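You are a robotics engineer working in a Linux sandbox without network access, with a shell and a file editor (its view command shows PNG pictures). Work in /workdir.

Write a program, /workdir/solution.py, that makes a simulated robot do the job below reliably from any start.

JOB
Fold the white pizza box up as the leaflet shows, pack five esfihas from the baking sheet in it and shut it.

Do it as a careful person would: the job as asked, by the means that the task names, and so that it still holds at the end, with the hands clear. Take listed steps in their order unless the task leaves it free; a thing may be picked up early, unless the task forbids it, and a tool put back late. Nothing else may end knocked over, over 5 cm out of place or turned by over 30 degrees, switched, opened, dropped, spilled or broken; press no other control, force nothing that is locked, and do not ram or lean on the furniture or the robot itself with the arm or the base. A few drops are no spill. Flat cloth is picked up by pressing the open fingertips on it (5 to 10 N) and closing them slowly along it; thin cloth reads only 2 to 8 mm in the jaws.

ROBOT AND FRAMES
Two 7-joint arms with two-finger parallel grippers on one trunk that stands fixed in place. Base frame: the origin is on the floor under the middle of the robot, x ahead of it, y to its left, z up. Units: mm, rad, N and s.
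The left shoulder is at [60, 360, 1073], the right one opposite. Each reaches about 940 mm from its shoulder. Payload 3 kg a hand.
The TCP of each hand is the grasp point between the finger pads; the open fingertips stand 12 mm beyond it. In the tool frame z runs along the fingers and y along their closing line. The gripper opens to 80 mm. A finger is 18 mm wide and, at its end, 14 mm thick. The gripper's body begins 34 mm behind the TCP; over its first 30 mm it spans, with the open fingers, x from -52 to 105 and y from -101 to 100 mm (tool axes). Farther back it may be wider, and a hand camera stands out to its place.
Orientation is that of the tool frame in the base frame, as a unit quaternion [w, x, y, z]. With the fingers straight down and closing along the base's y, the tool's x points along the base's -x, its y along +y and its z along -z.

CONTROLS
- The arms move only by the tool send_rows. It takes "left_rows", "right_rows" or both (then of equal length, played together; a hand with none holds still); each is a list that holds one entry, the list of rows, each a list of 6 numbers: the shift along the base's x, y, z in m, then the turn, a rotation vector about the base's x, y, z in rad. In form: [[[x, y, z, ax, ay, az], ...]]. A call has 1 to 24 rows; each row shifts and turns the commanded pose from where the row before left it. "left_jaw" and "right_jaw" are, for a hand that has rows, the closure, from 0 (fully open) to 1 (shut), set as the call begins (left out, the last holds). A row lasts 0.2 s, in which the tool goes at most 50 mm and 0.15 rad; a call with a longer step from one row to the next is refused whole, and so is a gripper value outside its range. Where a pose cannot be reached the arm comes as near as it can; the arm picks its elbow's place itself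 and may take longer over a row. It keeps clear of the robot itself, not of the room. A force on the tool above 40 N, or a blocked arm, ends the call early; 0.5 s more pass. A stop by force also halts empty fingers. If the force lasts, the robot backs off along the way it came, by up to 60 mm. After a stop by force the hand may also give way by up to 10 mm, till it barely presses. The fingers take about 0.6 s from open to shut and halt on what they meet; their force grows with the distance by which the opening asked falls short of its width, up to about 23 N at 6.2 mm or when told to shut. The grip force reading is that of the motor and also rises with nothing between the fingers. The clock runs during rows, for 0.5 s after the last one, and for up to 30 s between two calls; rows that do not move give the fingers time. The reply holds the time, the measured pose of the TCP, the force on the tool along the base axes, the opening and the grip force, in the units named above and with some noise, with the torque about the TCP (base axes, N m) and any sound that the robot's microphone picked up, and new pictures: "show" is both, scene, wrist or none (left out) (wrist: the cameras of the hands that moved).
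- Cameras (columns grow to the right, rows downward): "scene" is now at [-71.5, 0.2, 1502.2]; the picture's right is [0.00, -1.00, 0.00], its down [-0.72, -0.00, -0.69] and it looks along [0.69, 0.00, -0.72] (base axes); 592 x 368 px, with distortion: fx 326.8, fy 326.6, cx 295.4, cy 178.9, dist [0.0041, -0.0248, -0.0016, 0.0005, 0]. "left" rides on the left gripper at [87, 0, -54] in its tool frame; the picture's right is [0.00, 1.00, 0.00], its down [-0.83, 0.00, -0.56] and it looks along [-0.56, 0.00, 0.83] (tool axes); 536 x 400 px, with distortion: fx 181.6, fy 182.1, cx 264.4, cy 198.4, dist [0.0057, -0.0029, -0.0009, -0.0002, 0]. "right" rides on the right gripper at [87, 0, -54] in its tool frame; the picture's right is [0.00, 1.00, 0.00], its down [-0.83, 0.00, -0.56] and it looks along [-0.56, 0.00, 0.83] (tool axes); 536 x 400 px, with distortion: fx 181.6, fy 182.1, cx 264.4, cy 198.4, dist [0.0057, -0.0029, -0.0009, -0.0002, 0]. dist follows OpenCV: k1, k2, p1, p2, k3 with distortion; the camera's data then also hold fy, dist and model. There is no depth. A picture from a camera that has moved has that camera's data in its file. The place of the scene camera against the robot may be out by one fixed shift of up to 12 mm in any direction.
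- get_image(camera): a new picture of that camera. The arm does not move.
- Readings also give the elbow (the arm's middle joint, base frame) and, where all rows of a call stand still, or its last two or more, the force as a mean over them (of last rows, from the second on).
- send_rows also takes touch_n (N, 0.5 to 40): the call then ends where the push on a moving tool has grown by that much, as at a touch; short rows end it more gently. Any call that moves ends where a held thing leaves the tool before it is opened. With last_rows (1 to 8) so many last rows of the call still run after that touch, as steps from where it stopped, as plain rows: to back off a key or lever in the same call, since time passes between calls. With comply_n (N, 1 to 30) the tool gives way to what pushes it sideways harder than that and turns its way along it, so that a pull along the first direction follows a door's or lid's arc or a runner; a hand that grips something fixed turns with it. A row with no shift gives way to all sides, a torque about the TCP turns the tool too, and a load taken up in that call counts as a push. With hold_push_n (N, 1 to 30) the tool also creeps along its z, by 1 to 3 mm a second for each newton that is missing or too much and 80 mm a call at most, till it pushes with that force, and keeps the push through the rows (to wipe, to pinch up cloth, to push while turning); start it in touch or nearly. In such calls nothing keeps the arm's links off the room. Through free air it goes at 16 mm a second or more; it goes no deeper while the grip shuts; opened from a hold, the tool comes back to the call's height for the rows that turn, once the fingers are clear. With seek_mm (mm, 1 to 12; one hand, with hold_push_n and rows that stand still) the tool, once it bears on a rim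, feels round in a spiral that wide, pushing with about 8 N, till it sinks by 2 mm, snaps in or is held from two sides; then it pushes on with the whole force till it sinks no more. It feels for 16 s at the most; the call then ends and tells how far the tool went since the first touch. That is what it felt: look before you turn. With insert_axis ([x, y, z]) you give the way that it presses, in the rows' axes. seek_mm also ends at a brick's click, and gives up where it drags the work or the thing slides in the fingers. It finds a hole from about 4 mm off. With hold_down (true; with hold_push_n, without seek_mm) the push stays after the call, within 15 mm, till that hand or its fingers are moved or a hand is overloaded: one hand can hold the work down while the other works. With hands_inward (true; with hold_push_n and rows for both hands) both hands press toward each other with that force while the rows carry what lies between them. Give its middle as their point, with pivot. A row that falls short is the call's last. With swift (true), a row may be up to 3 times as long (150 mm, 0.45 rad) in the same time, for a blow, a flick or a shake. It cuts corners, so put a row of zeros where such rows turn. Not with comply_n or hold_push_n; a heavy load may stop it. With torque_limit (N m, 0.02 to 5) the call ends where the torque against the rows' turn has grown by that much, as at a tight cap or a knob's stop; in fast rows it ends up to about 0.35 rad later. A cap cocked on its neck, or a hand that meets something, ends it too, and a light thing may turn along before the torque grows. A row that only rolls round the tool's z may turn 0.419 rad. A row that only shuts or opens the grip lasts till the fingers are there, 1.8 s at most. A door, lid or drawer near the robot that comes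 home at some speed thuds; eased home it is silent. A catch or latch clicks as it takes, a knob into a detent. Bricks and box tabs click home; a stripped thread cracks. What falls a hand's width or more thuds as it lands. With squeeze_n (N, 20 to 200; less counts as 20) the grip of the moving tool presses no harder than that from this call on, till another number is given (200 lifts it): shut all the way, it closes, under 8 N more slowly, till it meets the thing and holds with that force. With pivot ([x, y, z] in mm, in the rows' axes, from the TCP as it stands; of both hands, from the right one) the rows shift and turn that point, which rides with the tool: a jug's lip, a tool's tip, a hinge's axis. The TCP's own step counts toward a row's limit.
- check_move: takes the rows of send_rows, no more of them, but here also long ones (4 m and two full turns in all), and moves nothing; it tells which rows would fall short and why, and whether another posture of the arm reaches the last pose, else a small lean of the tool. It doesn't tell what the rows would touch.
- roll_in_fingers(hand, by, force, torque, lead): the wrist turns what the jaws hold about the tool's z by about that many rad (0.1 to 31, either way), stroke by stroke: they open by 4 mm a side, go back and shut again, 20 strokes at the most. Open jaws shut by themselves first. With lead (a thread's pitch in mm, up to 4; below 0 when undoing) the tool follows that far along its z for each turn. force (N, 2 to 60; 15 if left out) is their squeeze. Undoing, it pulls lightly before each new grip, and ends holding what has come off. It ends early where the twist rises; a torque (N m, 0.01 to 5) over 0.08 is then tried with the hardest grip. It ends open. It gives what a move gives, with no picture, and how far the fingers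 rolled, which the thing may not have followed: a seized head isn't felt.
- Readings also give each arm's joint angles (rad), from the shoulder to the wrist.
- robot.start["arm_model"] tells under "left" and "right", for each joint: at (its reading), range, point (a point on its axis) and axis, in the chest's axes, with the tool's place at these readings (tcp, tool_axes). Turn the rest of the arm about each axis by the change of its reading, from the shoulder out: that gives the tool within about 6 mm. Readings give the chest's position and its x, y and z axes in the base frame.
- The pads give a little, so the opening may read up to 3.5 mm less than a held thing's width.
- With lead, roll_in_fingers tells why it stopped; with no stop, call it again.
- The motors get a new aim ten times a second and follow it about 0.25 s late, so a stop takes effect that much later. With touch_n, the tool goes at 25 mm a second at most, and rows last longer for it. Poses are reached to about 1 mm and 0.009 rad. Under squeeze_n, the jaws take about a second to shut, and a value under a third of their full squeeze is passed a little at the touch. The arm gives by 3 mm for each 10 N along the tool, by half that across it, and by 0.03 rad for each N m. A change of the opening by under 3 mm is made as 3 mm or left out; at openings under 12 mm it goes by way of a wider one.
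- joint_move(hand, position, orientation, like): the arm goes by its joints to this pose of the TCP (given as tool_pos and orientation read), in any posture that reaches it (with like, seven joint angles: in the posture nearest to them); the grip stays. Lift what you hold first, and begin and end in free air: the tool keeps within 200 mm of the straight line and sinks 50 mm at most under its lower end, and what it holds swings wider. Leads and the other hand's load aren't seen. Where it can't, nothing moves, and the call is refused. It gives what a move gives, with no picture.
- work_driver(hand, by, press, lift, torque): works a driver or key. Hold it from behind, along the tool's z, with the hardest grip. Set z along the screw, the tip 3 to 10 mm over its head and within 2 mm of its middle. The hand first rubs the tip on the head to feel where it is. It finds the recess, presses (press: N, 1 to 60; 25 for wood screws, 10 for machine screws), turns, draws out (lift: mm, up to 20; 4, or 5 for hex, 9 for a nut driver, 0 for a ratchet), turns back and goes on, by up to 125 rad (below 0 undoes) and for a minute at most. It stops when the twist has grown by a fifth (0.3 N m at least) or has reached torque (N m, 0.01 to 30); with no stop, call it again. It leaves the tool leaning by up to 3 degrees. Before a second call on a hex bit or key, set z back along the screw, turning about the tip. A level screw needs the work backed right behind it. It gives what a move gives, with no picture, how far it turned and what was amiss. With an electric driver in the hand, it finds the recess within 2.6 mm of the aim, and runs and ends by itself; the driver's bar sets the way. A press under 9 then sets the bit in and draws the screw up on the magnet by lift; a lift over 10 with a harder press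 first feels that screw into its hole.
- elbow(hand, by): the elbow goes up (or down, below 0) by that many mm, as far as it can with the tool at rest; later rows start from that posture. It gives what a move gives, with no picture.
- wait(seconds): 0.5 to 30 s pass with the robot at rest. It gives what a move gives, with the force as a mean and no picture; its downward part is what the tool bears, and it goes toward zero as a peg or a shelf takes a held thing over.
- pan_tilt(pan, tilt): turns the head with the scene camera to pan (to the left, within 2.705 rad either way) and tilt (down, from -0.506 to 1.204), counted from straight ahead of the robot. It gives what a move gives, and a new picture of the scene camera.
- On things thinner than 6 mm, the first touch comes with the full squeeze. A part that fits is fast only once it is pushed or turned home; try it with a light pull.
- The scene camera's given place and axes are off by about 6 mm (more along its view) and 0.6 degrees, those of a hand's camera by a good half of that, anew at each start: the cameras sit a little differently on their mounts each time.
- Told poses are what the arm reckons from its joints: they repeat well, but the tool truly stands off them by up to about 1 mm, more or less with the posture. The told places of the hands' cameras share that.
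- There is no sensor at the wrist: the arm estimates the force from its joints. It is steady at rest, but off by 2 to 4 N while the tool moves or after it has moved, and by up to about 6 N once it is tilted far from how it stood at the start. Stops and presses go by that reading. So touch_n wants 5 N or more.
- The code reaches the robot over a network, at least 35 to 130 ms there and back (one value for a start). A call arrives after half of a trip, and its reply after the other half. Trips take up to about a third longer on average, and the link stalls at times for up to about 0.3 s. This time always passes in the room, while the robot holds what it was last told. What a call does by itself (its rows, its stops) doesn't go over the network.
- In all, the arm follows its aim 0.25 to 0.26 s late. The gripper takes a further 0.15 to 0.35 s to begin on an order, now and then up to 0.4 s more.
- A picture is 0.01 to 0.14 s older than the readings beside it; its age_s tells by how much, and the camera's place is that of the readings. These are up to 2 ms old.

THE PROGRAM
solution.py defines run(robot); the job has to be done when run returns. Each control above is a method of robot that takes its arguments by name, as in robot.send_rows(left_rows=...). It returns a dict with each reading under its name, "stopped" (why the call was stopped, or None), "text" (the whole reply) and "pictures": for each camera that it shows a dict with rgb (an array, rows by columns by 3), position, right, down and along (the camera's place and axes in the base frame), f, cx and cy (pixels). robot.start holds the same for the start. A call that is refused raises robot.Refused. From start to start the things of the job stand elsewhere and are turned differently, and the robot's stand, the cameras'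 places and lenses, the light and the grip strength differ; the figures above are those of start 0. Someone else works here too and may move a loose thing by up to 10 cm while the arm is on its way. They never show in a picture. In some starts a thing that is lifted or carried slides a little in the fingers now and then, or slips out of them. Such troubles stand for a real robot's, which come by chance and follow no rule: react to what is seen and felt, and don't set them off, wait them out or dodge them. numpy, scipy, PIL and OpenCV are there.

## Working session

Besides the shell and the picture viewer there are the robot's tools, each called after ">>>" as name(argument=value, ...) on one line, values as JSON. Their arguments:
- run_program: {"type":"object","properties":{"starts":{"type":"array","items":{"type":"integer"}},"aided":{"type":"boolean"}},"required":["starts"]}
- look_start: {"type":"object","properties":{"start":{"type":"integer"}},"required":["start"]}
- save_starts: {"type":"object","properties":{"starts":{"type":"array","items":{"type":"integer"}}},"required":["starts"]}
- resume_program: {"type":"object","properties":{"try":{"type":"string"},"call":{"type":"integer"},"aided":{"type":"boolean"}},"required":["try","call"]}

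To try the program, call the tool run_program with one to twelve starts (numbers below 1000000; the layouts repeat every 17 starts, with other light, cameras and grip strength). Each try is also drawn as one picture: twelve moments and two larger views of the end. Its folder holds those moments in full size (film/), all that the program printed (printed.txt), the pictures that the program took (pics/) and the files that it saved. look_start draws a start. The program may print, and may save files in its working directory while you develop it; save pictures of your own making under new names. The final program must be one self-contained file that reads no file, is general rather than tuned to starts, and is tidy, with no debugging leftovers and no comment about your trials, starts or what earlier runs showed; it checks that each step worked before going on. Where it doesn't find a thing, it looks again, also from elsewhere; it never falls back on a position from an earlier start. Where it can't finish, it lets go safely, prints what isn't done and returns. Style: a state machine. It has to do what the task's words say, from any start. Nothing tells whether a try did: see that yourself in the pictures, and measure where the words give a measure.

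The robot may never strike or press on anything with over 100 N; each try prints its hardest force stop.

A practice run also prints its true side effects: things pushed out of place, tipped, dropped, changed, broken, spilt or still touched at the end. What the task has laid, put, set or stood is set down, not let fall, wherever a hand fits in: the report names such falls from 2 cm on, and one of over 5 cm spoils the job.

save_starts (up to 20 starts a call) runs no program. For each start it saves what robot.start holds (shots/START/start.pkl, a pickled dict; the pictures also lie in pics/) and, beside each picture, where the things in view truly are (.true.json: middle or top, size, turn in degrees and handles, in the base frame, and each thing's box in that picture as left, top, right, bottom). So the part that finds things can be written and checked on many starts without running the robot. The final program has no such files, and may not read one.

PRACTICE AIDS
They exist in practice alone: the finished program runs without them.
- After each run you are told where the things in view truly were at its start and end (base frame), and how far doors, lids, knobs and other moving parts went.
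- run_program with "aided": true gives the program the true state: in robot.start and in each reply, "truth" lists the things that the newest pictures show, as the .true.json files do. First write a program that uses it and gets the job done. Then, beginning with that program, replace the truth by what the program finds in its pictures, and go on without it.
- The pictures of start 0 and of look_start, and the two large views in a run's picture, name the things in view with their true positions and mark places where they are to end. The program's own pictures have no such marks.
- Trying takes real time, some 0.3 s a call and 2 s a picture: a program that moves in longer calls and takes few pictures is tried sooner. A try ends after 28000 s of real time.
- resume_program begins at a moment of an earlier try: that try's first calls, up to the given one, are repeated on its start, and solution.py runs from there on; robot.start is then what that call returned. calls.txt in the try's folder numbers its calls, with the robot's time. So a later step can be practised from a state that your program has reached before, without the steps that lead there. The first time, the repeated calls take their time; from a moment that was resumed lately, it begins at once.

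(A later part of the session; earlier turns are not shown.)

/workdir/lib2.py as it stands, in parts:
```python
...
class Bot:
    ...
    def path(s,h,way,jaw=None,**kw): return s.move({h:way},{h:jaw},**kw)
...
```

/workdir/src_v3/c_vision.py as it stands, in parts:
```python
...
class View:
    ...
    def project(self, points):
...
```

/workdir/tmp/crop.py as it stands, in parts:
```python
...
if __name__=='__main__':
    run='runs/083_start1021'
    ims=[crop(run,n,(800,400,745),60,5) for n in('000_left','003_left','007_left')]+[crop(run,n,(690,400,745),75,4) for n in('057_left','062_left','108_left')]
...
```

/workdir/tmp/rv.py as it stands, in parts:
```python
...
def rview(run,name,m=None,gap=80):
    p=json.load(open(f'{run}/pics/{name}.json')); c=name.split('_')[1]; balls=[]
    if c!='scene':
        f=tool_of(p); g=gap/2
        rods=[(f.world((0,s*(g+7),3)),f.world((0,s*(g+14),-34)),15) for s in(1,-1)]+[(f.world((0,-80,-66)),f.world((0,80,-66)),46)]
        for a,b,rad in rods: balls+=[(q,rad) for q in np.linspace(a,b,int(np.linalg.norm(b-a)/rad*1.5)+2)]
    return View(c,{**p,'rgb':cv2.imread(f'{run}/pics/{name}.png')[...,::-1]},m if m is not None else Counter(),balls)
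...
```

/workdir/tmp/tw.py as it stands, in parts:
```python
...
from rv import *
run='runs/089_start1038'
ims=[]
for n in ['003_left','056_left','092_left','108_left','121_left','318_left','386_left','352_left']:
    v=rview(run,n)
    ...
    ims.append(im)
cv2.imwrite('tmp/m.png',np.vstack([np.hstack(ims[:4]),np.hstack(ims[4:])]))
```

View /workdir/tmp/end092.png

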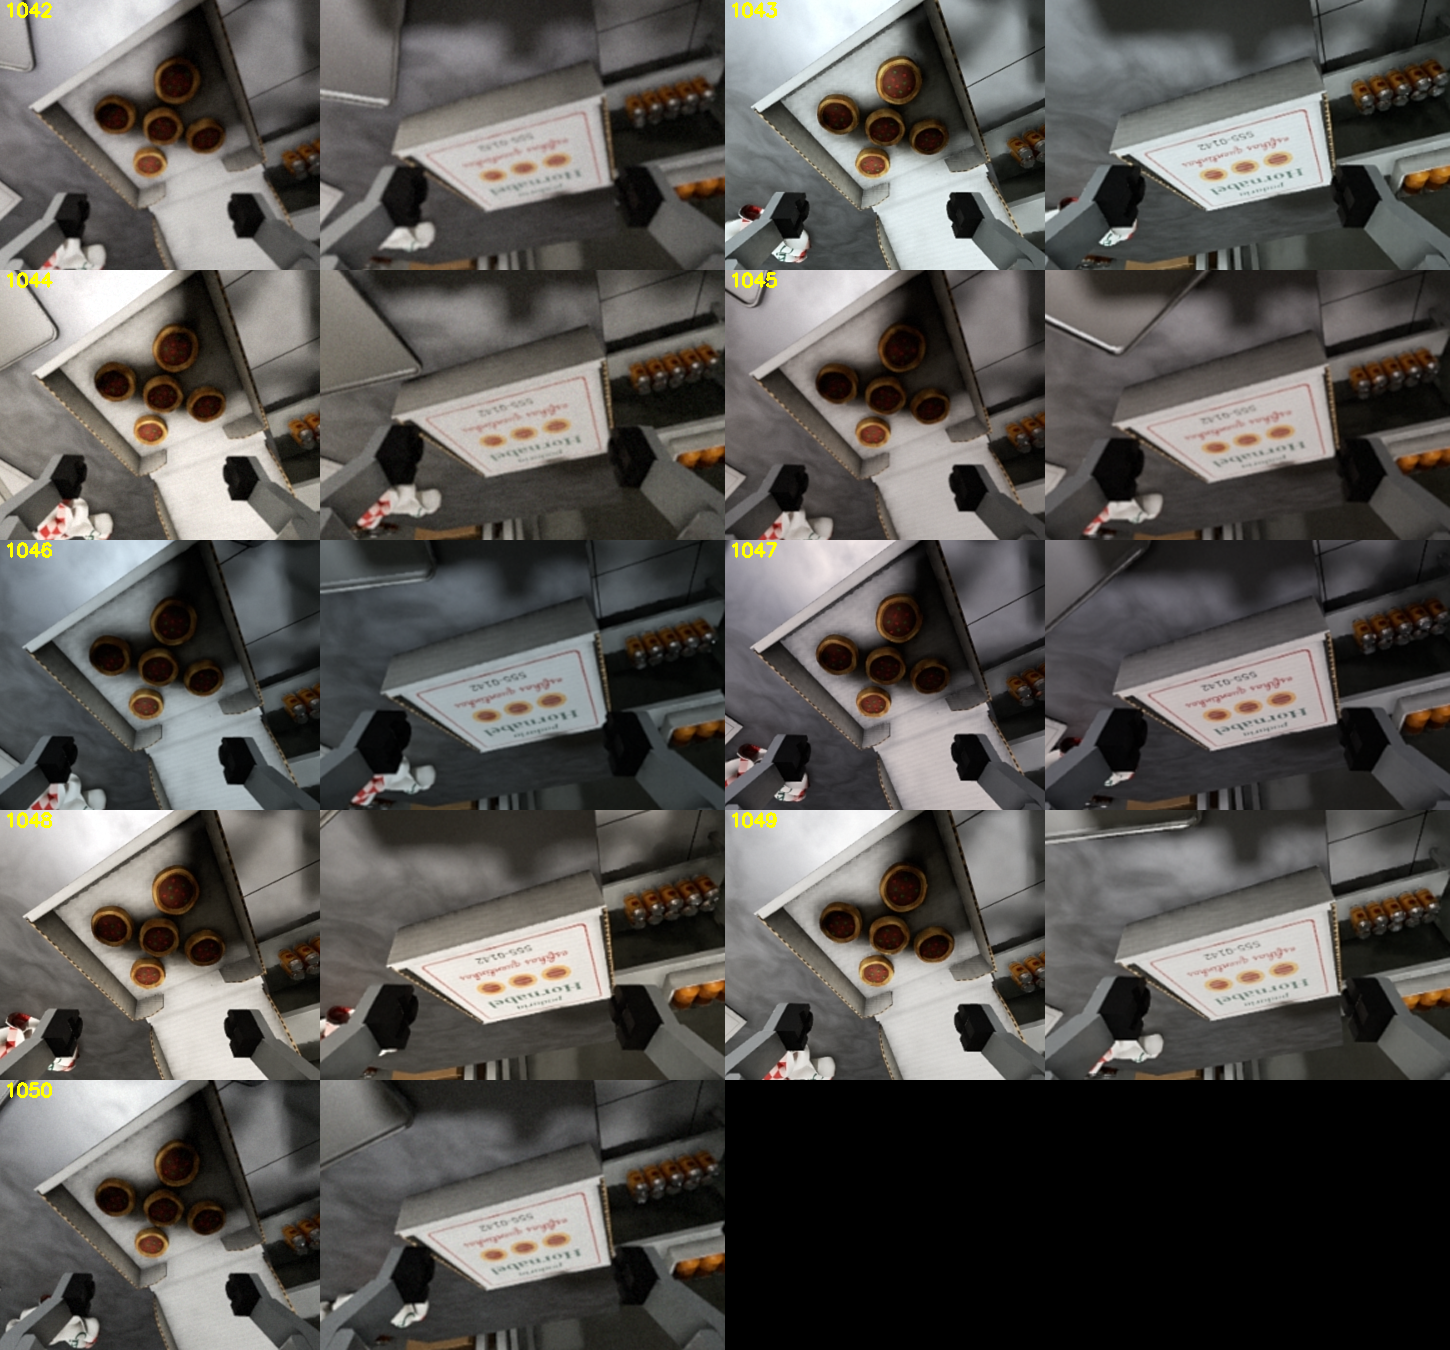

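View /workdir/runs/092_start1055/film.png

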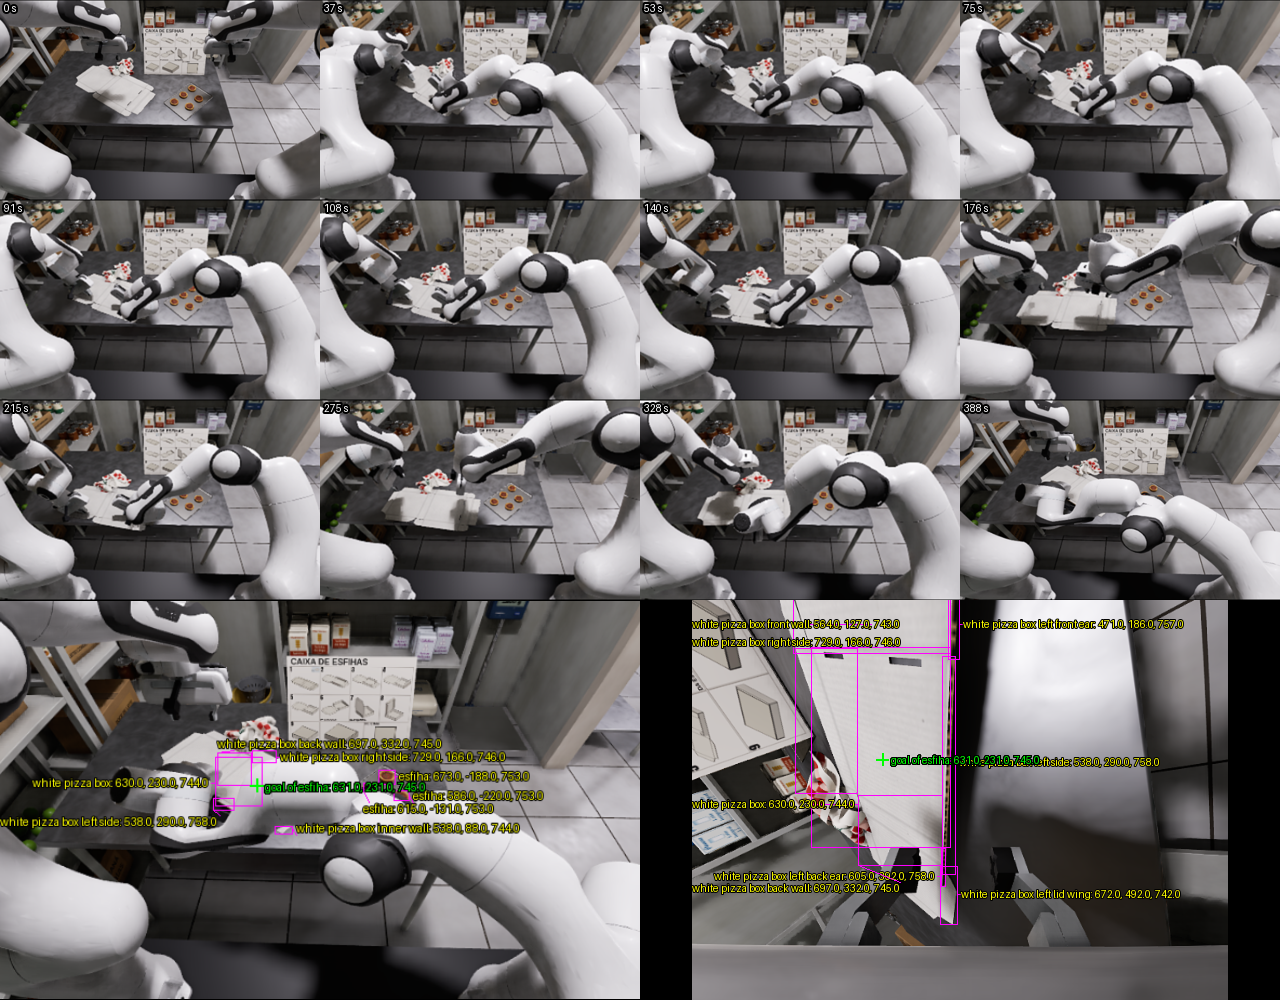

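```bash
cd /workdir && cat > tmp/tw3.py <<'EOF'
import sys; sys.path.insert(0,'/workdir/tmp')
from rv import *
ims=[]
L=[('089_start1038',n) for n in ['061_left','082_left','092_left','104_left']]+[('092_start1055',n) for n in ['063_left','128_left','137_left','146_left','150_left','159_left','162_left']]+[('083_start1021','108_left')]
for run,n in L:
    v=rview('runs/'+run,n)
    xs=np.arange(540,900,0.8); ys=np.arange(560,200,-0.8)
    P=np.stack([*np.meshgrid(xs[::-1],ys,indexing='ij'),np.full((len(xs),len(ys)),748.)],-1).reshape(-1,3)
    uv=v.project(P).reshape(len(xs),len(ys),2).astype(np.float32)
    im=cv2.remap(np.ascontiguousarray(v.rgb[...,::-1]),uv[...,0],uv[...,1],cv2.INTER_CUBIC)
    cv2.putText(im,run[-4:]+' '+n,(10,14),0,0.5,(0,255,255))
    ims.append(im)
cv2.imwrite('tmp/m.png',np.vstack([np.hstack(ims[i:i+4]) for i in (0,4,8)]))
EOF
python3 tmp/tw3.py; sed -n 60,134p runs/092_start1055/calls.txt | awk '{printf "%s:%s:%s ",$1,$2,substr($4,1,1)}'; cat tmp/xh.py tmp/x7.py
```

```text
60:222.5:g 61:222.8:g 62:232.1:s 63:232.2:g 64:232.4:g 65:237.7:s 66:239.8:s 67:241.2:s 68:242.1:s 69:244.3:s 70:245.5:s 71:249.0:s 72:249.1:g 73:249.3:g 74:258.5:s 75:258.6:g 76:258.8:g 77:262.8:s 78:264.8:s 79:266.3:s 80:267.1:s 81:268.0:s 82:270.2:s 83:271.6:s 84:275.1:s 85:275.4:g 86:275.5:g 87:282.9:s 88:283.0:g 89:283.2:g 90:287.6:s 91:289.7:s 92:291.1:s 93:291.9:s 94:294.2:s 95:295.6:s 96:299.1:s 97:299.2:g 98:299.4:g 99:304.3:s 100:304.4:g 101:304.6:g 102:308.1:s 103:310.5:s 104:313.5:s 105:316.3:s 106:318.5:s 107:321.9:s 108:322.1:g 109:328.0:s 110:329.5:s 111:331.3:s 112:335.9:s 113:340.6:s 114:343.0:s 115:344.6:s 116:344.8:g 117:350.9:s 118:352.1:s 119:352.2:g 120:357.9:s 121:359.2:s 122:361.0:s 123:364.8:s 124:368.0:s 125:370.0:s 126:371.6:s 127:371.7:g 128:377.6:s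 129:378.9:s 130:379.0:g 131:384.5:s 132:385.5:s 133:387.3:s 134:388.4:s def setup(robot):
    global spy,job,arms
    spy=Spy(robot); spy.start.update(spy.wait(seconds=0.5)); job=spy.job=Job(spy); arms=job.arms
    job.edge=Frame.level(445,220,740,0); job.sheet=Frame.level(584,-151,740,45); job.calibrated=True
def truthbox():
    arms.views('scene'); t=spy.T['box']; job.box.update(x=t['centre'][0],y=t['centre'][1],yaw=t['yaw']); return job.frame
def towel():
    t=spy.T.get('checked towel'); return t and (t.get('centre'),)
def pressdown(h,pose,F):
    arms.go(h,pose(14),step=15); arms.sync(h); f=arms.force(h)[2]; z=4
    for _ in range(5):
        arms.go(h,pose(z),step=4); m=F-(arms.force(h)[2]-f)
        if m<3: break
        z-=min(m/3,4)
def corner(tag=''):
    try:
        c=lambda n:vec(*spy.T[n]['centre']); ex=unit(c('far wing')-c('near wing')) if abs(spy.T['far wing']['now'])<8 and 'near wing' in spy.fresh else None
        t=spy.T['checked towel']; cs=[v for k,v in t.items() if 'corner' in k][0]
        spy.log('CORNER',tag,min(cs,key=lambda p:np.linalg.norm(vec(*p)-c('lid'))),spy.T['lid']['centre'],spy.T['far wing']['centre'],spy.T['far wing']['now'])
    except Exception as e: spy.log('CORNER?',repr(e),list(spy.T))
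def setup(robot):
    global spy,job,arms
    spy=Spy(robot); spy.start.update(spy.wait(seconds=0.5)); job=spy.job=Job(spy); arms=job.arms
    job.edge=Frame.level(445,220,740,0); job.sheet=Frame.level(584,-151,740,45); job.calibrated=True
def truthbox():
    arms.views('scene'); t=spy.T['box']; job.box.update(x=t['centre'][0],y=t['centre'][1],yaw=t['yaw']); return job.frame
def towel():
    t=spy.T.get('checked towel'); return t and (t.get('centre'),)
def pressdown(h,pose,F):
    arms.go(h,pose(14),step=15); arms.sync(h); f=arms.force(h)[2]; z=4
    for _ in range(5):
        arms.go(h,pose(z),step=4); m=F-(arms.force(h)[2]-f)
        if m<3: break
        z-=min(m/3,4)
def corner(tag=''):
    try:
        c=lambda n:vec(*spy.T[n]['centre']); ex=unit(c('far wing')-c('near wing')) if abs(spy.T['far wing']['now'])<8 and 'near wing' in spy.fresh else None
        t=spy.T['checked towel']; cs=[v for k,v in t.items() if 'corner' in k][0]
        spy.log('CORNER',tag,min(cs,key=lambda p:np.linalg.norm(vec(*p)-c('lid'))),spy.T['lid']['centre'],spy.T['far wing']['centre'],spy.T['far wing']['now'])
    except Exception as e: spy.log('CORNER?',repr(e),list(spy.T))
def run(robot):
    setup(robot); job.holder=RIGHT; start=truthbox()
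    try:
        goal=Frame.level(592,200,740,40)
        arms.go(RIGHT,*[side_grip(start.towards(goal,s).shifted(z*Z),RIGHT,a,17) for s,z,a in((0,2,60),(.5,2,70),(1,2,70),(1,.5,55))],step=15,twist=5)
        job.let_go(RIGHT); arms.shift(RIGHT,40*Z); box=truthbox(); print(box.origin,box.yaw)
        at=lambda x,y,z:box.tip((x,y,z),hand_down(0,26))
        f=lambda z,x=77:box.tip((x,200,z),hand_down(195,-29,-8))
        arms.travel({LEFT:at(118,190,80)},860,{LEFT:60}); arms.go(LEFT,at(116,190,10),step=15); arms.shut(LEFT); print('gap',arms.gap(LEFT))
        arms.go(LEFT,at(128,190,22),step=6); box=truthbox(); print(box.origin,box.yaw); arms.go(LEFT,at(132,196,24),step=6)
        arms.travel({RIGHT:f(40,30)},850,{RIGHT:0}); arms.go(RIGHT,f(22,60),f(12,70),f(8),step=8); corner()
        arms.sync(LEFT); F0=arms.force(LEFT)+3*Z; z=24
        def step(x,y,z):
            with suppress(Shortfall): arms.go(LEFT,at(x,y,z),step=6)
            F=np.linalg.norm(arms.force(LEFT)-F0); G=np.linalg.norm(arms.force(RIGHT)); print('%.0f/%.0f'%(F,G),end=' '); corner(); return F,G
        for level in (17,24,29,33):
            print('\nlevel',level,end=': '); F=G=0
            while F<level and G<35 and z<230:
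                z+=10 if F<level-5 and G<28 else 4; F,G=step(122,196,z)
            print('z',z,'rock',end=' ')
            if z>=230: break
            if level<33:
                for x,y in((122,231),(122,161),(150,196),(122,231),(122,161),(122,196)): step(x,y,z-6)
        arms.stay(LEFT,20); print('> %.0f g%.1f'%(np.linalg.norm(arms.force(LEFT)-F0),arms.gap(LEFT)),end=' ')
        arms.views(LEFT,'scene')
    except Setback as e: print(e); arms.views(LEFT,'scene')
    corner()
```

View /workdir/tmp/m.png

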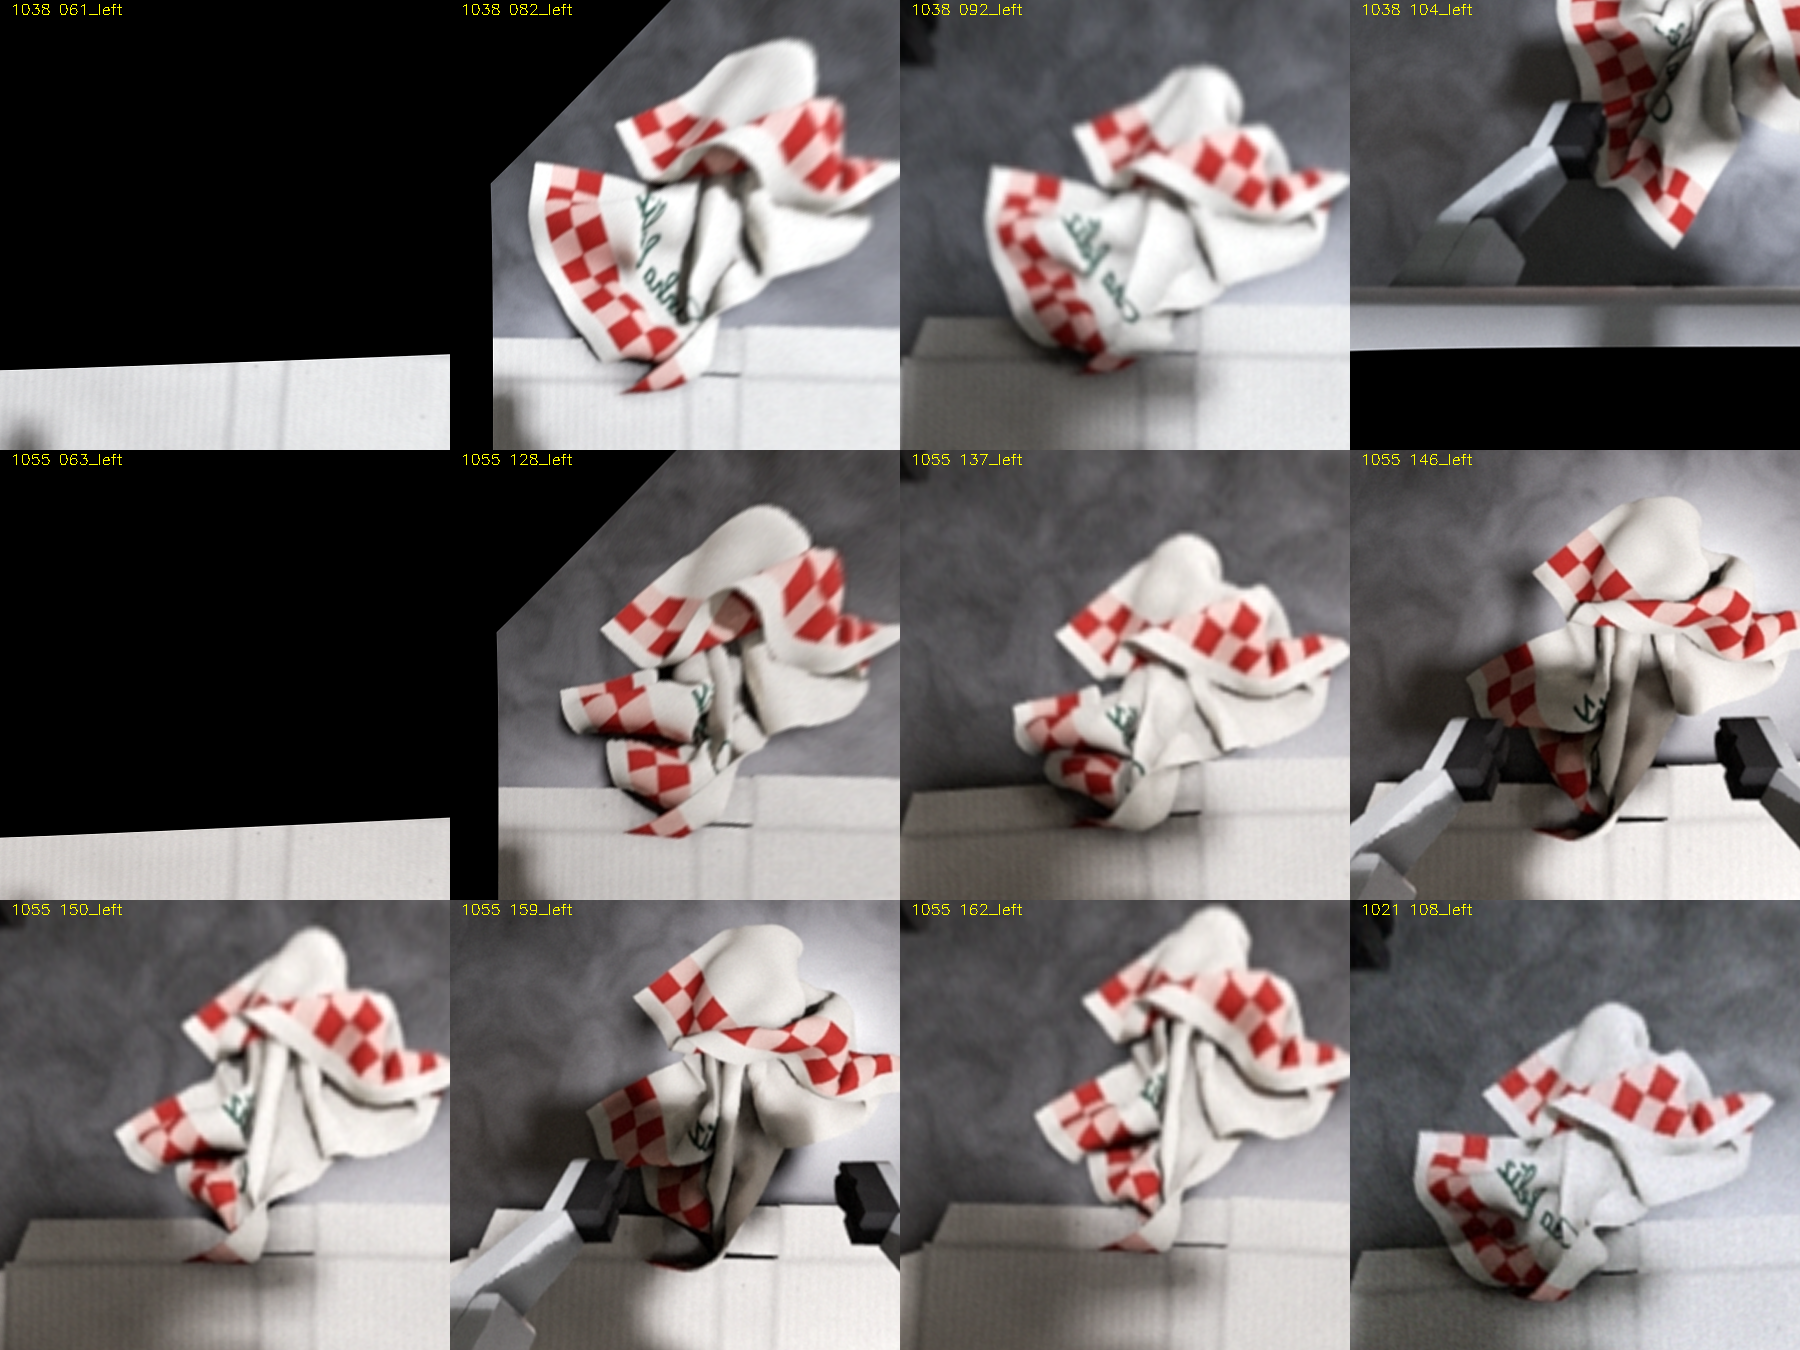

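```bash
cd /workdir && cmp solution.py tmp/final_v4.py && echo same
```

```text
same
```

>>> run_program(starts=[1051,1052,1053,1054,1056,1057,1058,1059,1060,1061])

```text
start 1051: the program ran to its end; ended at 730 s after 340 calls; force stops 0; side effects: none; picture: runs/093_start1051/film.png
truly, at the start (base frame, mm): white pizza box middle [628.0, 175.0, 741.0], turned -18.0 degrees; esfiha middle [594.0, -188.0, 753.0], turned -42.0 degrees; white pizza box inside top [628.0, 177.0, 743.0], turned -18.0 degrees; esfiha middle [583.0, -280.0, 753.0], turned 28.0 degrees; esfiha middle [661.0, -254.0, 753.0], turned -112.0 degrees; esfiha middle [739.0, -228.0, 753.0], turned 108.0 degrees; esfiha middle [676.0, -161.0, 753.0], turned 178.0 degrees; white pizza box left side middle [516.0, 212.0, 741.0], turned to 0.0 degrees (shut 90.0, open 0.0); white pizza box left back ear middle [555.0, 327.0, 741.0], turned to 0.0 degrees (shut 90.0, open 0.0); white pizza box back wall middle [666.0, 291.0, 741.0], turned to -0.0 degrees (shut 90.0, open 0.0); white pizza box left front ear middle [478.0, 94.0, 741.0], turned to 0.0 degrees (shut 90.0, open 0.0); white pizza box front wall middle [590.0, 59.0, 741.0], turned to -0.0 degrees (shut 90.0, open 0.0); white pizza box wall top middle [582.0, 36.0, 741.0], turned to 0.0 degrees (shut 90.0, open 0.0); white pizza box right side middle [739.0, 139.0, 741.0], turned to 0.0 degrees (shut 90.0, open 0.0); white pizza box inner wall middle [575.0, 14.0, 741.0], turned to 0.0 degrees (shut 90.0, open 0.0); white pizza box right back ear middle [777.0, 254.0, 741.0], turned to 0.0 degrees (shut 90.0, open 0.0)
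truly, at the end (base frame, mm): white pizza box middle [568.0, 142.0, 741.0], turned -1.0 degrees; white pizza box inside top [569.0, 144.0, 743.0], turned -1.0 degrees; white pizza box wall top middle [567.0, 43.0, 783.0], turned to 80.3 degrees (shut 90.0, open 0.0); white pizza box left front ear middle [496.0, 44.0, 762.0], turned to 89.5 degrees (shut 90.0, open 0.0); white pizza box front wall middle [567.0, 40.0, 762.0], turned to 89.4 degrees (shut 90.0, open 0.0); white pizza box inner wall middle [567.0, 47.0, 764.0], turned to 98.5 degrees (shut 90.0, open 0.0); white pizza box lid flap middle [567.0, 51.0, 760.0], turned to 88.5 degrees (shut 90.0, open 0.0); white pizza box back wall middle [570.0, 244.0, 762.0], turned to 90.2 degrees (shut 90.0, open 0.0); white pizza box lid middle [569.0, 147.0, 779.0], turned to 91.8 degrees (shut 90.0, open 0.0); white pizza box left side middle [472.0, 143.0, 762.0], turned to 89.2 degrees (shut 90.0, open 0.0); white pizza box left lid wing middle [477.0, 146.0, 763.0], turned to 91.7 degrees (shut 90.0, open 0.0); white pizza box right side middle [665.0, 141.0, 762.0], turned to 89.1 degrees (shut 90.0, open 0.0); baking sheet middle [648.0, -214.0, 745.0], turned 108.0 degrees; checked towel middle [924.0, 250.0, 759.0], its own corners [[879.0, 342.0, 742.0], [946.0, 357.0, 741.0], [1000.0, 314.0, 742.0], [866.0, 161.0, 766.0]], 21% lying open
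truly, parts that move: white pizza box left side turns from 90 (shut) to 0 (open) degrees: 0 at the start, 0 to 139.7 on the way, 89.2 at the end; white pizza box left back ear turns from 90 (shut) to 0 (open) degrees: 0 at the start, -6 to 168.9 on the way, 89.6 at the end; white pizza box back wall turns from 90 (shut) to 0 (open) degrees: -0 at the start, -3.1 to 90.6 on the way, 90.2 at the end; white pizza box left front ear turns from 90 (shut) to 0 (open) degrees: 0 at the start, -5.9 to 168.1 on the way, 89.5 at the end; white pizza box front wall turns from 90 (shut) to 0 (open) degrees: -0 at the start, -0 to 91.6 on the way, 89.4 at the end; white pizza box wall top turns from 90 (shut) to 0 (open) degrees: 0 at the start, 0 to 97.9 on the way, 80.3 at the end; white pizza box right side turns from 90 (shut) to 0 (open) degrees: 0 at the start, 0 to 104.2 on the way, 89.1 at the end; white pizza box inner wall turns from 90 (shut) to 0 (open) degrees: 0 at the start, 0 to 116.7 on the way, 98.5 at the end

start 1052: the program ran to its end; ended at 759 s after 357 calls; force stops 0; side effects: none; picture: runs/093_start1052/film.png
truly, at the start (base frame, mm): white pizza box middle [657.0, 292.0, 741.0], turned 8.0 degrees; esfiha middle [478.0, -97.0, 753.0], turned -15.0 degrees; white pizza box inside top [657.0, 294.0, 743.0], turned 8.0 degrees; esfiha middle [549.0, -38.0, 753.0], turned -85.0 degrees; esfiha middle [627.0, -74.0, 753.0], turned 135.0 degrees; esfiha middle [552.0, -132.0, 753.0], turned -155.0 degrees; esfiha middle [626.0, -167.0, 753.0], turned 65.0 degrees; baking sheet middle [570.0, -94.0, 745.0], turned 65.0 degrees; white pizza box left back ear middle [525.0, 397.0, 741.0], turned to 0.0 degrees (shut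 90.0, open 0.0); white pizza box back wall middle [641.0, 413.0, 741.0], turned to 0.0 degrees (shut 90.0, open 0.0); white pizza box left side middle [541.0, 277.0, 741.0], turned to 0.0 degrees (shut 90.0, open 0.0); white pizza box left lid wing middle [518.0, 518.0, 741.0], turned to 0.0 degrees (shut 90.0, open 0.0); white pizza box lid middle [626.0, 529.0, 741.0], turned to 0.0 degrees (shut 90.0, open 0.0); white pizza box right back ear middle [757.0, 428.0, 741.0], turned to 0.0 degrees (shut 90.0, open 0.0); leaflet middle [869.0, -94.0, 873.0], turned -94.0 degrees; white pizza box right side middle [773.0, 308.0, 741.0], turned to 0.0 degrees (shut 90.0, open 0.0)
truly, at the end (base frame, mm): white pizza box middle [517.0, 159.0, 741.0], turned -1.0 degrees; white pizza box inside top [517.0, 160.0, 743.0], turned -1.0 degrees; white pizza box wall top middle [516.0, 60.0, 783.0], turned to 80.8 degrees (shut 90.0, open 0.0); white pizza box left front ear middle [445.0, 61.0, 762.0], turned to 89.5 degrees (shut 90.0, open 0.0); white pizza box front wall middle [516.0, 57.0, 762.0], turned to 89.4 degrees (shut 90.0, open 0.0); white pizza box inner wall middle [516.0, 64.0, 763.0], turned to 98.1 degrees (shut 90.0, open 0.0); white pizza box lid flap middle [516.0, 67.0, 760.0], turned to 88.8 degrees (shut 90.0, open 0.0); white pizza box back wall middle [518.0, 260.0, 762.0], turned to 90.4 degrees (shut 90.0, open 0.0); baking sheet middle [570.0, -94.0, 745.0], turned 65.0 degrees; white pizza box lid middle [517.0, 163.0, 779.0], turned to 91.6 degrees (shut 90.0, open 0.0); white pizza box left side middle [420.0, 160.0, 762.0], turned to 89.2 degrees (shut 90.0, open 0.0); white pizza box left lid wing middle [425.0, 162.0, 763.0], turned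 to 90.8 degrees (shut 90.0, open 0.0); white pizza box right side middle [614.0, 157.0, 762.0], turned to 89.1 degrees (shut 90.0, open 0.0); checked towel middle [874.0, 350.0, 759.0], its own corners [[829.0, 442.0, 742.0], [897.0, 456.0, 741.0], [950.0, 414.0, 742.0], [812.0, 263.0, 766.0]], 21% lying open; leaflet middle [869.0, -94.0, 873.0], turned -94.0 degrees
truly, parts that move: white pizza box left back ear turns from 90 (shut) to 0 (open) degrees: 0 at the start, -7.3 to 167.8 on the way, 89.8 at the end; white pizza box back wall turns from 90 (shut) to 0 (open) degrees: 0 at the start, -2.8 to 90.6 on the way, 90.4 at the end; white pizza box left side turns from 90 (shut) to 0 (open) degrees: 0 at the start, 0 to 140 on the way, 89.2 at the end; white pizza box left lid wing turns from 90 (shut) to 0 (open) degrees: 0 at the start, 0 to 172 on the way, 90.8 at the end; white pizza box lid turns from 90 (shut) to 0 (open) degrees: 0 at the start, -2 to 91.6 on the way, 91.6 at the end; white pizza box right back ear turns from 90 (shut) to 0 (open) degrees: 0 at the start, 0 to 166.9 on the way, 89.8 at the end; white pizza box right side turns from 90 (shut) to 0 (open) degrees: 0 at the start, 0 to 115.3 on the way, 89.1 at the end; white pizza box left front ear turns from 90 (shut) to 0 (open) degrees: 0 at the start, -7.1 to 167.2 on the way, 89.5 at the end

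start 1053: the program ran to its end; ended at 810 s after 374 calls; force stops 0; side effects: none; picture: runs/093_start1053/film.png
truly, at the start (base frame, mm): white pizza box middle [643.0, 248.0, 741.0], turned -27.0 degrees; esfiha middle [648.0, -191.0, 753.0], turned -73.0 degrees; white pizza box inside top [644.0, 249.0, 743.0], turned -27.0 degrees; esfiha middle [604.0, -260.0, 753.0], turned 67.0 degrees; esfiha middle [693.0, -122.0, 753.0], turned 147.0 degrees; esfiha middle [601.0, -110.0, 753.0], turned -143.0 degrees; esfiha middle [554.0, -182.0, 753.0], turned -3.0 degrees; baking sheet middle [613.0, -169.0, 745.0], turned 147.0 degrees; white pizza box left side middle [538.0, 301.0, 741.0], turned to 0.0 degrees (shut 90.0, open 0.0); white pizza box back wall middle [698.0, 357.0, 741.0], turned to -0.0 degrees (shut 90.0, open 0.0); white pizza box right side middle [748.0, 195.0, 741.0], turned to 0.0 degrees (shut 90.0, open 0.0); white pizza box front wall middle [588.0, 139.0, 741.0], turned to -0.0 degrees (shut 90.0, open 0.0); white pizza box left back ear middle [593.0, 409.0, 741.0], turned to 0.0 degrees (shut 90.0, open 0.0); white pizza box wall top middle [577.0, 117.0, 741.0], turned to 0.0 degrees (shut 90.0, open 0.0); white pizza box right back ear middle [802.0, 304.0, 741.0], turned to 0.0 degrees (shut 90.0, open 0.0); white pizza box left front ear middle [483.0, 190.0, 741.0], turned to 0.0 degrees (shut 90.0, open 0.0)
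truly, at the end (base frame, mm): white pizza box middle [564.0, 145.0, 741.0], turned 0.0 degrees; white pizza box inside top [564.0, 147.0, 743.0], turned 0.0 degrees; white pizza box wall top middle [564.0, 47.0, 783.0], turned to 80.2 degrees (shut 90.0, open 0.0); white pizza box left front ear middle [493.0, 47.0, 762.0], turned to 89.5 degrees (shut 90.0, open 0.0); white pizza box front wall middle [564.0, 43.0, 762.0], turned to 89.4 degrees (shut 90.0, open 0.0); white pizza box inner wall middle [564.0, 50.0, 764.0], turned to 98.7 degrees (shut 90.0, open 0.0); white pizza box lid flap middle [564.0, 54.0, 760.0], turned to 88.8 degrees (shut 90.0, open 0.0); white pizza box back wall middle [564.0, 247.0, 762.0], turned to 90.4 degrees (shut 90.0, open 0.0); white pizza box lid middle [564.0, 150.0, 779.0], turned to 91.6 degrees (shut 90.0, open 0.0); white pizza box left side middle [467.0, 145.0, 762.0], turned to 89.2 degrees (shut 90.0, open 0.0); white pizza box left lid wing middle [473.0, 147.0, 763.0], turned to 91.9 degrees (shut 90.0, open 0.0); baking sheet middle [613.0, -169.0, 745.0], turned 147.0 degrees; white pizza box right side middle [661.0, 145.0, 762.0], turned to 89.1 degrees (shut 90.0, open 0.0); checked towel middle [924.0, 299.0, 759.0], its own corners [[879.0, 392.0, 742.0], [946.0, 406.0, 741.0], [1000.0, 364.0, 742.0], [864.0, 211.0, 766.0]], 21% lying open; leaflet middle [924.0, -96.0, 873.0], turned -99.0 degrees
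truly, parts that move: white pizza box left side turns from 90 (shut) to 0 (open) degrees: 0 at the start, 0 to 139.1 on the way, 89.2 at the end; white pizza box back wall turns from 90 (shut) to 0 (open) degrees: -0 at the start, -2.8 to 90.6 on the way, 90.4 at the end; white pizza box right side turns from 90 (shut) to 0 (open) degrees: 0 at the start, 0 to 113.8 on the way, 89.1 at the end; white pizza box front wall turns from 90 (shut) to 0 (open) degrees: -0 at the start, -0.1 to 91.6 on the way, 89.4 at the end; white pizza box left back ear turns from 90 (shut) to 0 (open) degrees: 0 at the start, -5 to 169.5 on the way, 89.7 at the end; white pizza box wall top turns from 90 (shut) to 0 (open) degrees: 0 at the start, 0 to 98.2 on the way, 80.2 at the end; white pizza box right back ear turns from 90 (shut) to 0 (open) degrees: 0 at the start, 0 to 165.4 on the way, 89.7 at the end; white pizza box left front ear turns from 90 (shut) to 0 (open) degrees: 0 at the start, -4.9 to 169.9 on the way, 89.5 at the end
pack: the esfiha has moved

start 1054: the program ran to its end; ended at 812 s after 369 calls; force stops 0; side effects: none; picture: runs/093_start1054/film.png
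truly, at the start (base frame, mm): white pizza box middle [637.0, 195.0, 741.0], turned -17.0 degrees; esfiha middle [691.0, -175.0, 753.0], turned -85.0 degrees; white pizza box inside top [638.0, 197.0, 743.0], turned -17.0 degrees; esfiha middle [749.0, -117.0, 753.0], turned 135.0 degrees; esfiha middle [662.0, -85.0, 753.0], turned -155.0 degrees; esfiha middle [601.0, -145.0, 753.0], turned -15.0 degrees; esfiha middle [632.0, -232.0, 753.0], turned 55.0 degrees; baking sheet middle [661.0, -145.0, 745.0], turned 135.0 degrees; white pizza box left side middle [525.0, 230.0, 741.0], turned to 0.0 degrees (shut 90.0, open 0.0); white pizza box back wall middle [674.0, 312.0, 741.0], turned to -0.0 degrees (shut 90.0, open 0.0); white pizza box front wall middle [601.0, 79.0, 741.0], turned to -0.0 degrees (shut 90.0, open 0.0); white pizza box left back ear middle [562.0, 346.0, 741.0], turned to 0.0 degrees (shut 90.0, open 0.0); white pizza box right side middle [749.0, 160.0, 741.0], turned to 0.0 degrees (shut 90.0, open 0.0); white pizza box wall top middle [593.0, 56.0, 741.0], turned to 0.0 degrees (shut 90.0, open 0.0); white pizza box left front ear middle [489.0, 112.0, 741.0], turned to 0.0 degrees (shut 90.0, open 0.0); white pizza box right back ear middle [785.0, 276.0, 741.0], turned to 0.0 degrees (shut 90.0, open 0.0)
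truly, at the end (base frame, mm): white pizza box middle [564.0, 145.0, 741.0], turned 0.0 degrees; white pizza box inside top [564.0, 146.0, 743.0], turned 0.0 degrees; white pizza box wall top middle [564.0, 46.0, 783.0], turned to 81.2 degrees (shut 90.0, open 0.0); white pizza box left front ear middle [493.0, 47.0, 762.0], turned to 89.5 degrees (shut 90.0, open 0.0); white pizza box front wall middle [564.0, 43.0, 762.0], turned to 89.3 degrees (shut 90.0, open 0.0); white pizza box inner wall middle [564.0, 50.0, 763.0], turned to 97.7 degrees (shut 90.0, open 0.0); white pizza box lid flap middle [564.0, 53.0, 761.0], turned to 89.3 degrees (shut 90.0, open 0.0); white pizza box back wall middle [565.0, 246.0, 762.0], turned to 90.4 degrees (shut 90.0, open 0.0); white pizza box lid middle [564.0, 149.0, 780.0], turned to 91.0 degrees (shut 90.0, open 0.0); white pizza box left lid wing middle [473.0, 147.0, 764.0], turned to 92.3 degrees (shut 90.0, open 0.0); white pizza box left side middle [467.0, 145.0, 762.0], turned to 89.1 degrees (shut 90.0, open 0.0); baking sheet middle [661.0, -145.0, 745.0], turned 135.0 degrees; white pizza box right side middle [661.0, 144.0, 762.0], turned to 89.0 degrees (shut 90.0, open 0.0); checked towel middle [924.0, 350.0, 760.0], its own corners [[879.0, 442.0, 742.0], [947.0, 456.0, 741.0], [1000.0, 414.0, 742.0], [867.0, 261.0, 766.0]], 21% lying open; leaflet middle [948.0, -39.0, 873.0], turned -90.0 degrees
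truly, parts that move: white pizza box left side turns from 90 (shut) to 0 (open) degrees: 0 at the start, 0 to 140.2 on the way, 89.1 at the end; white pizza box back wall turns from 90 (shut) to 0 (open) degrees: -0 at the start, -2.9 to 90.6 on the way, 90.4 at the end; white pizza box front wall turns from 90 (shut) to 0 (open) degrees: -0 at the start, -0 to 91.6 on the way, 89.3 at the end; white pizza box left back ear turns from 90 (shut) to 0 (open) degrees: 0 at the start, -6.9 to 168.5 on the way, 89.8 at the end; white pizza box right side turns from 90 (shut) to 0 (open) degrees: 0 at the start, 0 to 114 on the way, 89 at the end; white pizza box wall top turns from 90 (shut) to 0 (open) degrees: 0 at the start, 0 to 98.1 on the way, 81.2 at the end; white pizza box left front ear turns from 90 (shut) to 0 (open) degrees: 0 at the start, -6.8 to 165.7 on the way, 89.5 at the end; white pizza box right back ear turns from 90 (shut) to 0 (open) degrees: 0 at the start, 0 to 167.3 on the way, 89.8 at the end
pack: the esfiha is no longer where it was

start 1056: the program ran to its end; ended at 813 s after 360 calls; force stops 0; side effects: none; picture: runs/093_start1056/film.png
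truly, at the start (base frame, mm): white pizza box middle [666.0, 277.0, 741.0], turned -21.0 degrees; esfiha middle [669.0, -135.0, 753.0], turned -162.0 degrees; white pizza box inside top [666.0, 278.0, 743.0], turned -21.0 degrees; esfiha middle [601.0, -187.0, 753.0], turned -22.0 degrees; esfiha middle [751.0, -178.0, 753.0], turned 128.0 degrees; esfiha middle [621.0, -278.0, 753.0], turned 48.0 degrees; esfiha middle [686.0, -228.0, 753.0], turned -92.0 degrees; white pizza box front wall middle [623.0, 162.0, 741.0], turned to -0.0 degrees (shut 90.0, open 0.0); white pizza box wall top middle [614.0, 140.0, 741.0], turned to 0.0 degrees (shut 90.0, open 0.0); white pizza box right side middle [776.0, 235.0, 741.0], turned to 0.0 degrees (shut 90.0, open 0.0); white pizza box inner wall middle [606.0, 118.0, 741.0], turned to 0.0 degrees (shut 90.0, open 0.0); white pizza box right front ear middle [732.0, 120.0, 741.0], turned to 0.0 degrees (shut 90.0, open 0.0); white pizza box left side middle [556.0, 318.0, 741.0], turned to 0.0 degrees (shut 90.0, open 0.0); white pizza box left front ear middle [513.0, 202.0, 741.0], turned to 0.0 degrees (shut 90.0, open 0.0); white pizza box back wall middle [709.0, 391.0, 741.0], turned to 0.0 degrees (shut 90.0, open 0.0); baking sheet middle [661.0, -194.0, 745.0], turned 128.0 degrees
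truly, at the end (base frame, mm): white pizza box middle [564.0, 145.0, 741.0], turned 0.0 degrees; white pizza box inside top [564.0, 147.0, 743.0], turned 0.0 degrees; white pizza box wall top middle [563.0, 47.0, 783.0], turned to 81.1 degrees (shut 90.0, open 0.0); white pizza box left front ear middle [492.0, 47.0, 762.0], turned to 89.5 degrees (shut 90.0, open 0.0); white pizza box front wall middle [563.0, 44.0, 762.0], turned to 89.3 degrees (shut 90.0, open 0.0); white pizza box inner wall middle [563.0, 51.0, 763.0], turned to 97.8 degrees (shut 90.0, open 0.0); white pizza box lid flap middle [563.0, 54.0, 760.0], turned to 88.7 degrees (shut 90.0, open 0.0); white pizza box back wall middle [564.0, 247.0, 762.0], turned to 90.3 degrees (shut 90.0, open 0.0); white pizza box lid middle [564.0, 150.0, 779.0], turned to 91.7 degrees (shut 90.0, open 0.0); white pizza box left side middle [467.0, 146.0, 762.0], turned to 89.2 degrees (shut 90.0, open 0.0); white pizza box left lid wing middle [472.0, 148.0, 763.0], turned to 92.4 degrees (shut 90.0, open 0.0); white pizza box right side middle [660.0, 145.0, 762.0], turned to 89.2 degrees (shut 90.0, open 0.0); baking sheet middle [661.0, -194.0, 745.0], turned 128.0 degrees; checked towel middle [924.0, 299.0, 759.0], its own corners [[879.0, 392.0, 742.0], [946.0, 406.0, 741.0], [1000.0, 364.0, 742.0], [863.0, 210.0, 766.0]], 21% lying open; leaflet middle [969.0, -32.0, 873.0], turned -98.0 degrees
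truly, parts that move: white pizza box front wall turns from 90 (shut) to 0 (open) degrees: -0 at the start, -0.1 to 91.6 on the way, 89.3 at the end; white pizza box wall top turns from 90 (shut) to 0 (open) degrees: 0 at the start, 0 to 98.2 on the way, 81.1 at the end; white pizza box right side turns from 90 (shut) to 0 (open) degrees: 0 at the start, 0 to 115.5 on the way, 89.2 at the end; white pizza box inner wall turns from 90 (shut) to 0 (open) degrees: 0 at the start, 0 to 107.4 on the way, 97.8 at the end; white pizza box right front ear turns from 90 (shut) to 0 (open) degrees: 0 at the start, 0 to 169.4 on the way, 89.5 at the end; white pizza box left side turns from 90 (shut) to 0 (open) degrees: 0 at the start, 0 to 139.6 on the way, 89.2 at the end; white pizza box left front ear turns from 90 (shut) to 0 (open) degrees: 0 at the start, -6.6 to 166.5 on the way, 89.5 at the end; white pizza box back wall turns from 90 (shut) to 0 (open) degrees: 0 at the start, -2.8 to 90.6 on the way, 90.3 at the end

start 1057: the program ran to its end; ended at 817 s after 373 calls; force stops 0; side effects: none; picture: runs/093_start1057/film.png
truly, at the start (base frame, mm): white pizza box middle [639.0, 300.0, 742.0], turned -15.0 degrees; esfiha middle [696.0, -39.0, 753.0], turned 107.0 degrees; white pizza box inside top [640.0, 301.0, 744.0], turned -15.0 degrees; esfiha middle [552.0, 5.0, 753.0], turned -43.0 degrees; esfiha middle [539.0, -87.0, 753.0], turned 27.0 degrees; esfiha middle [634.0, 30.0, 753.0], turned 177.0 degrees; esfiha middle [617.0, -63.0, 753.0], turned -113.0 degrees; baking sheet middle [605.0, -23.0, 745.0], turned 107.0 degrees; white pizza box left side middle [526.0, 331.0, 742.0], turned to 0.0 degrees (shut 90.0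, open 0.0); white pizza box left front ear middle [493.0, 211.0, 742.0], turned to 0.0 degrees (shut 90.0, open 0.0); white pizza box front wall middle [607.0, 182.0, 742.0], turned to -0.0 degrees (shut 90.0, open 0.0); white pizza box wall top middle [600.0, 159.0, 742.0], turned to -0.0 degrees (shut 90.0, open 0.0); white pizza box inner wall middle [594.0, 136.0, 742.0], turned to -0.0 degrees (shut 90.0, open 0.0); white pizza box left back ear middle [559.0, 448.0, 742.0], turned to -0.0 degrees (shut 90.0, open 0.0); white pizza box back wall middle [672.0, 418.0, 742.0], turned to -0.0 degrees (shut 90.0, open 0.0); white pizza box right side middle [752.0, 269.0, 742.0], turned to -0.0 degrees (shut 90.0, open 0.0)
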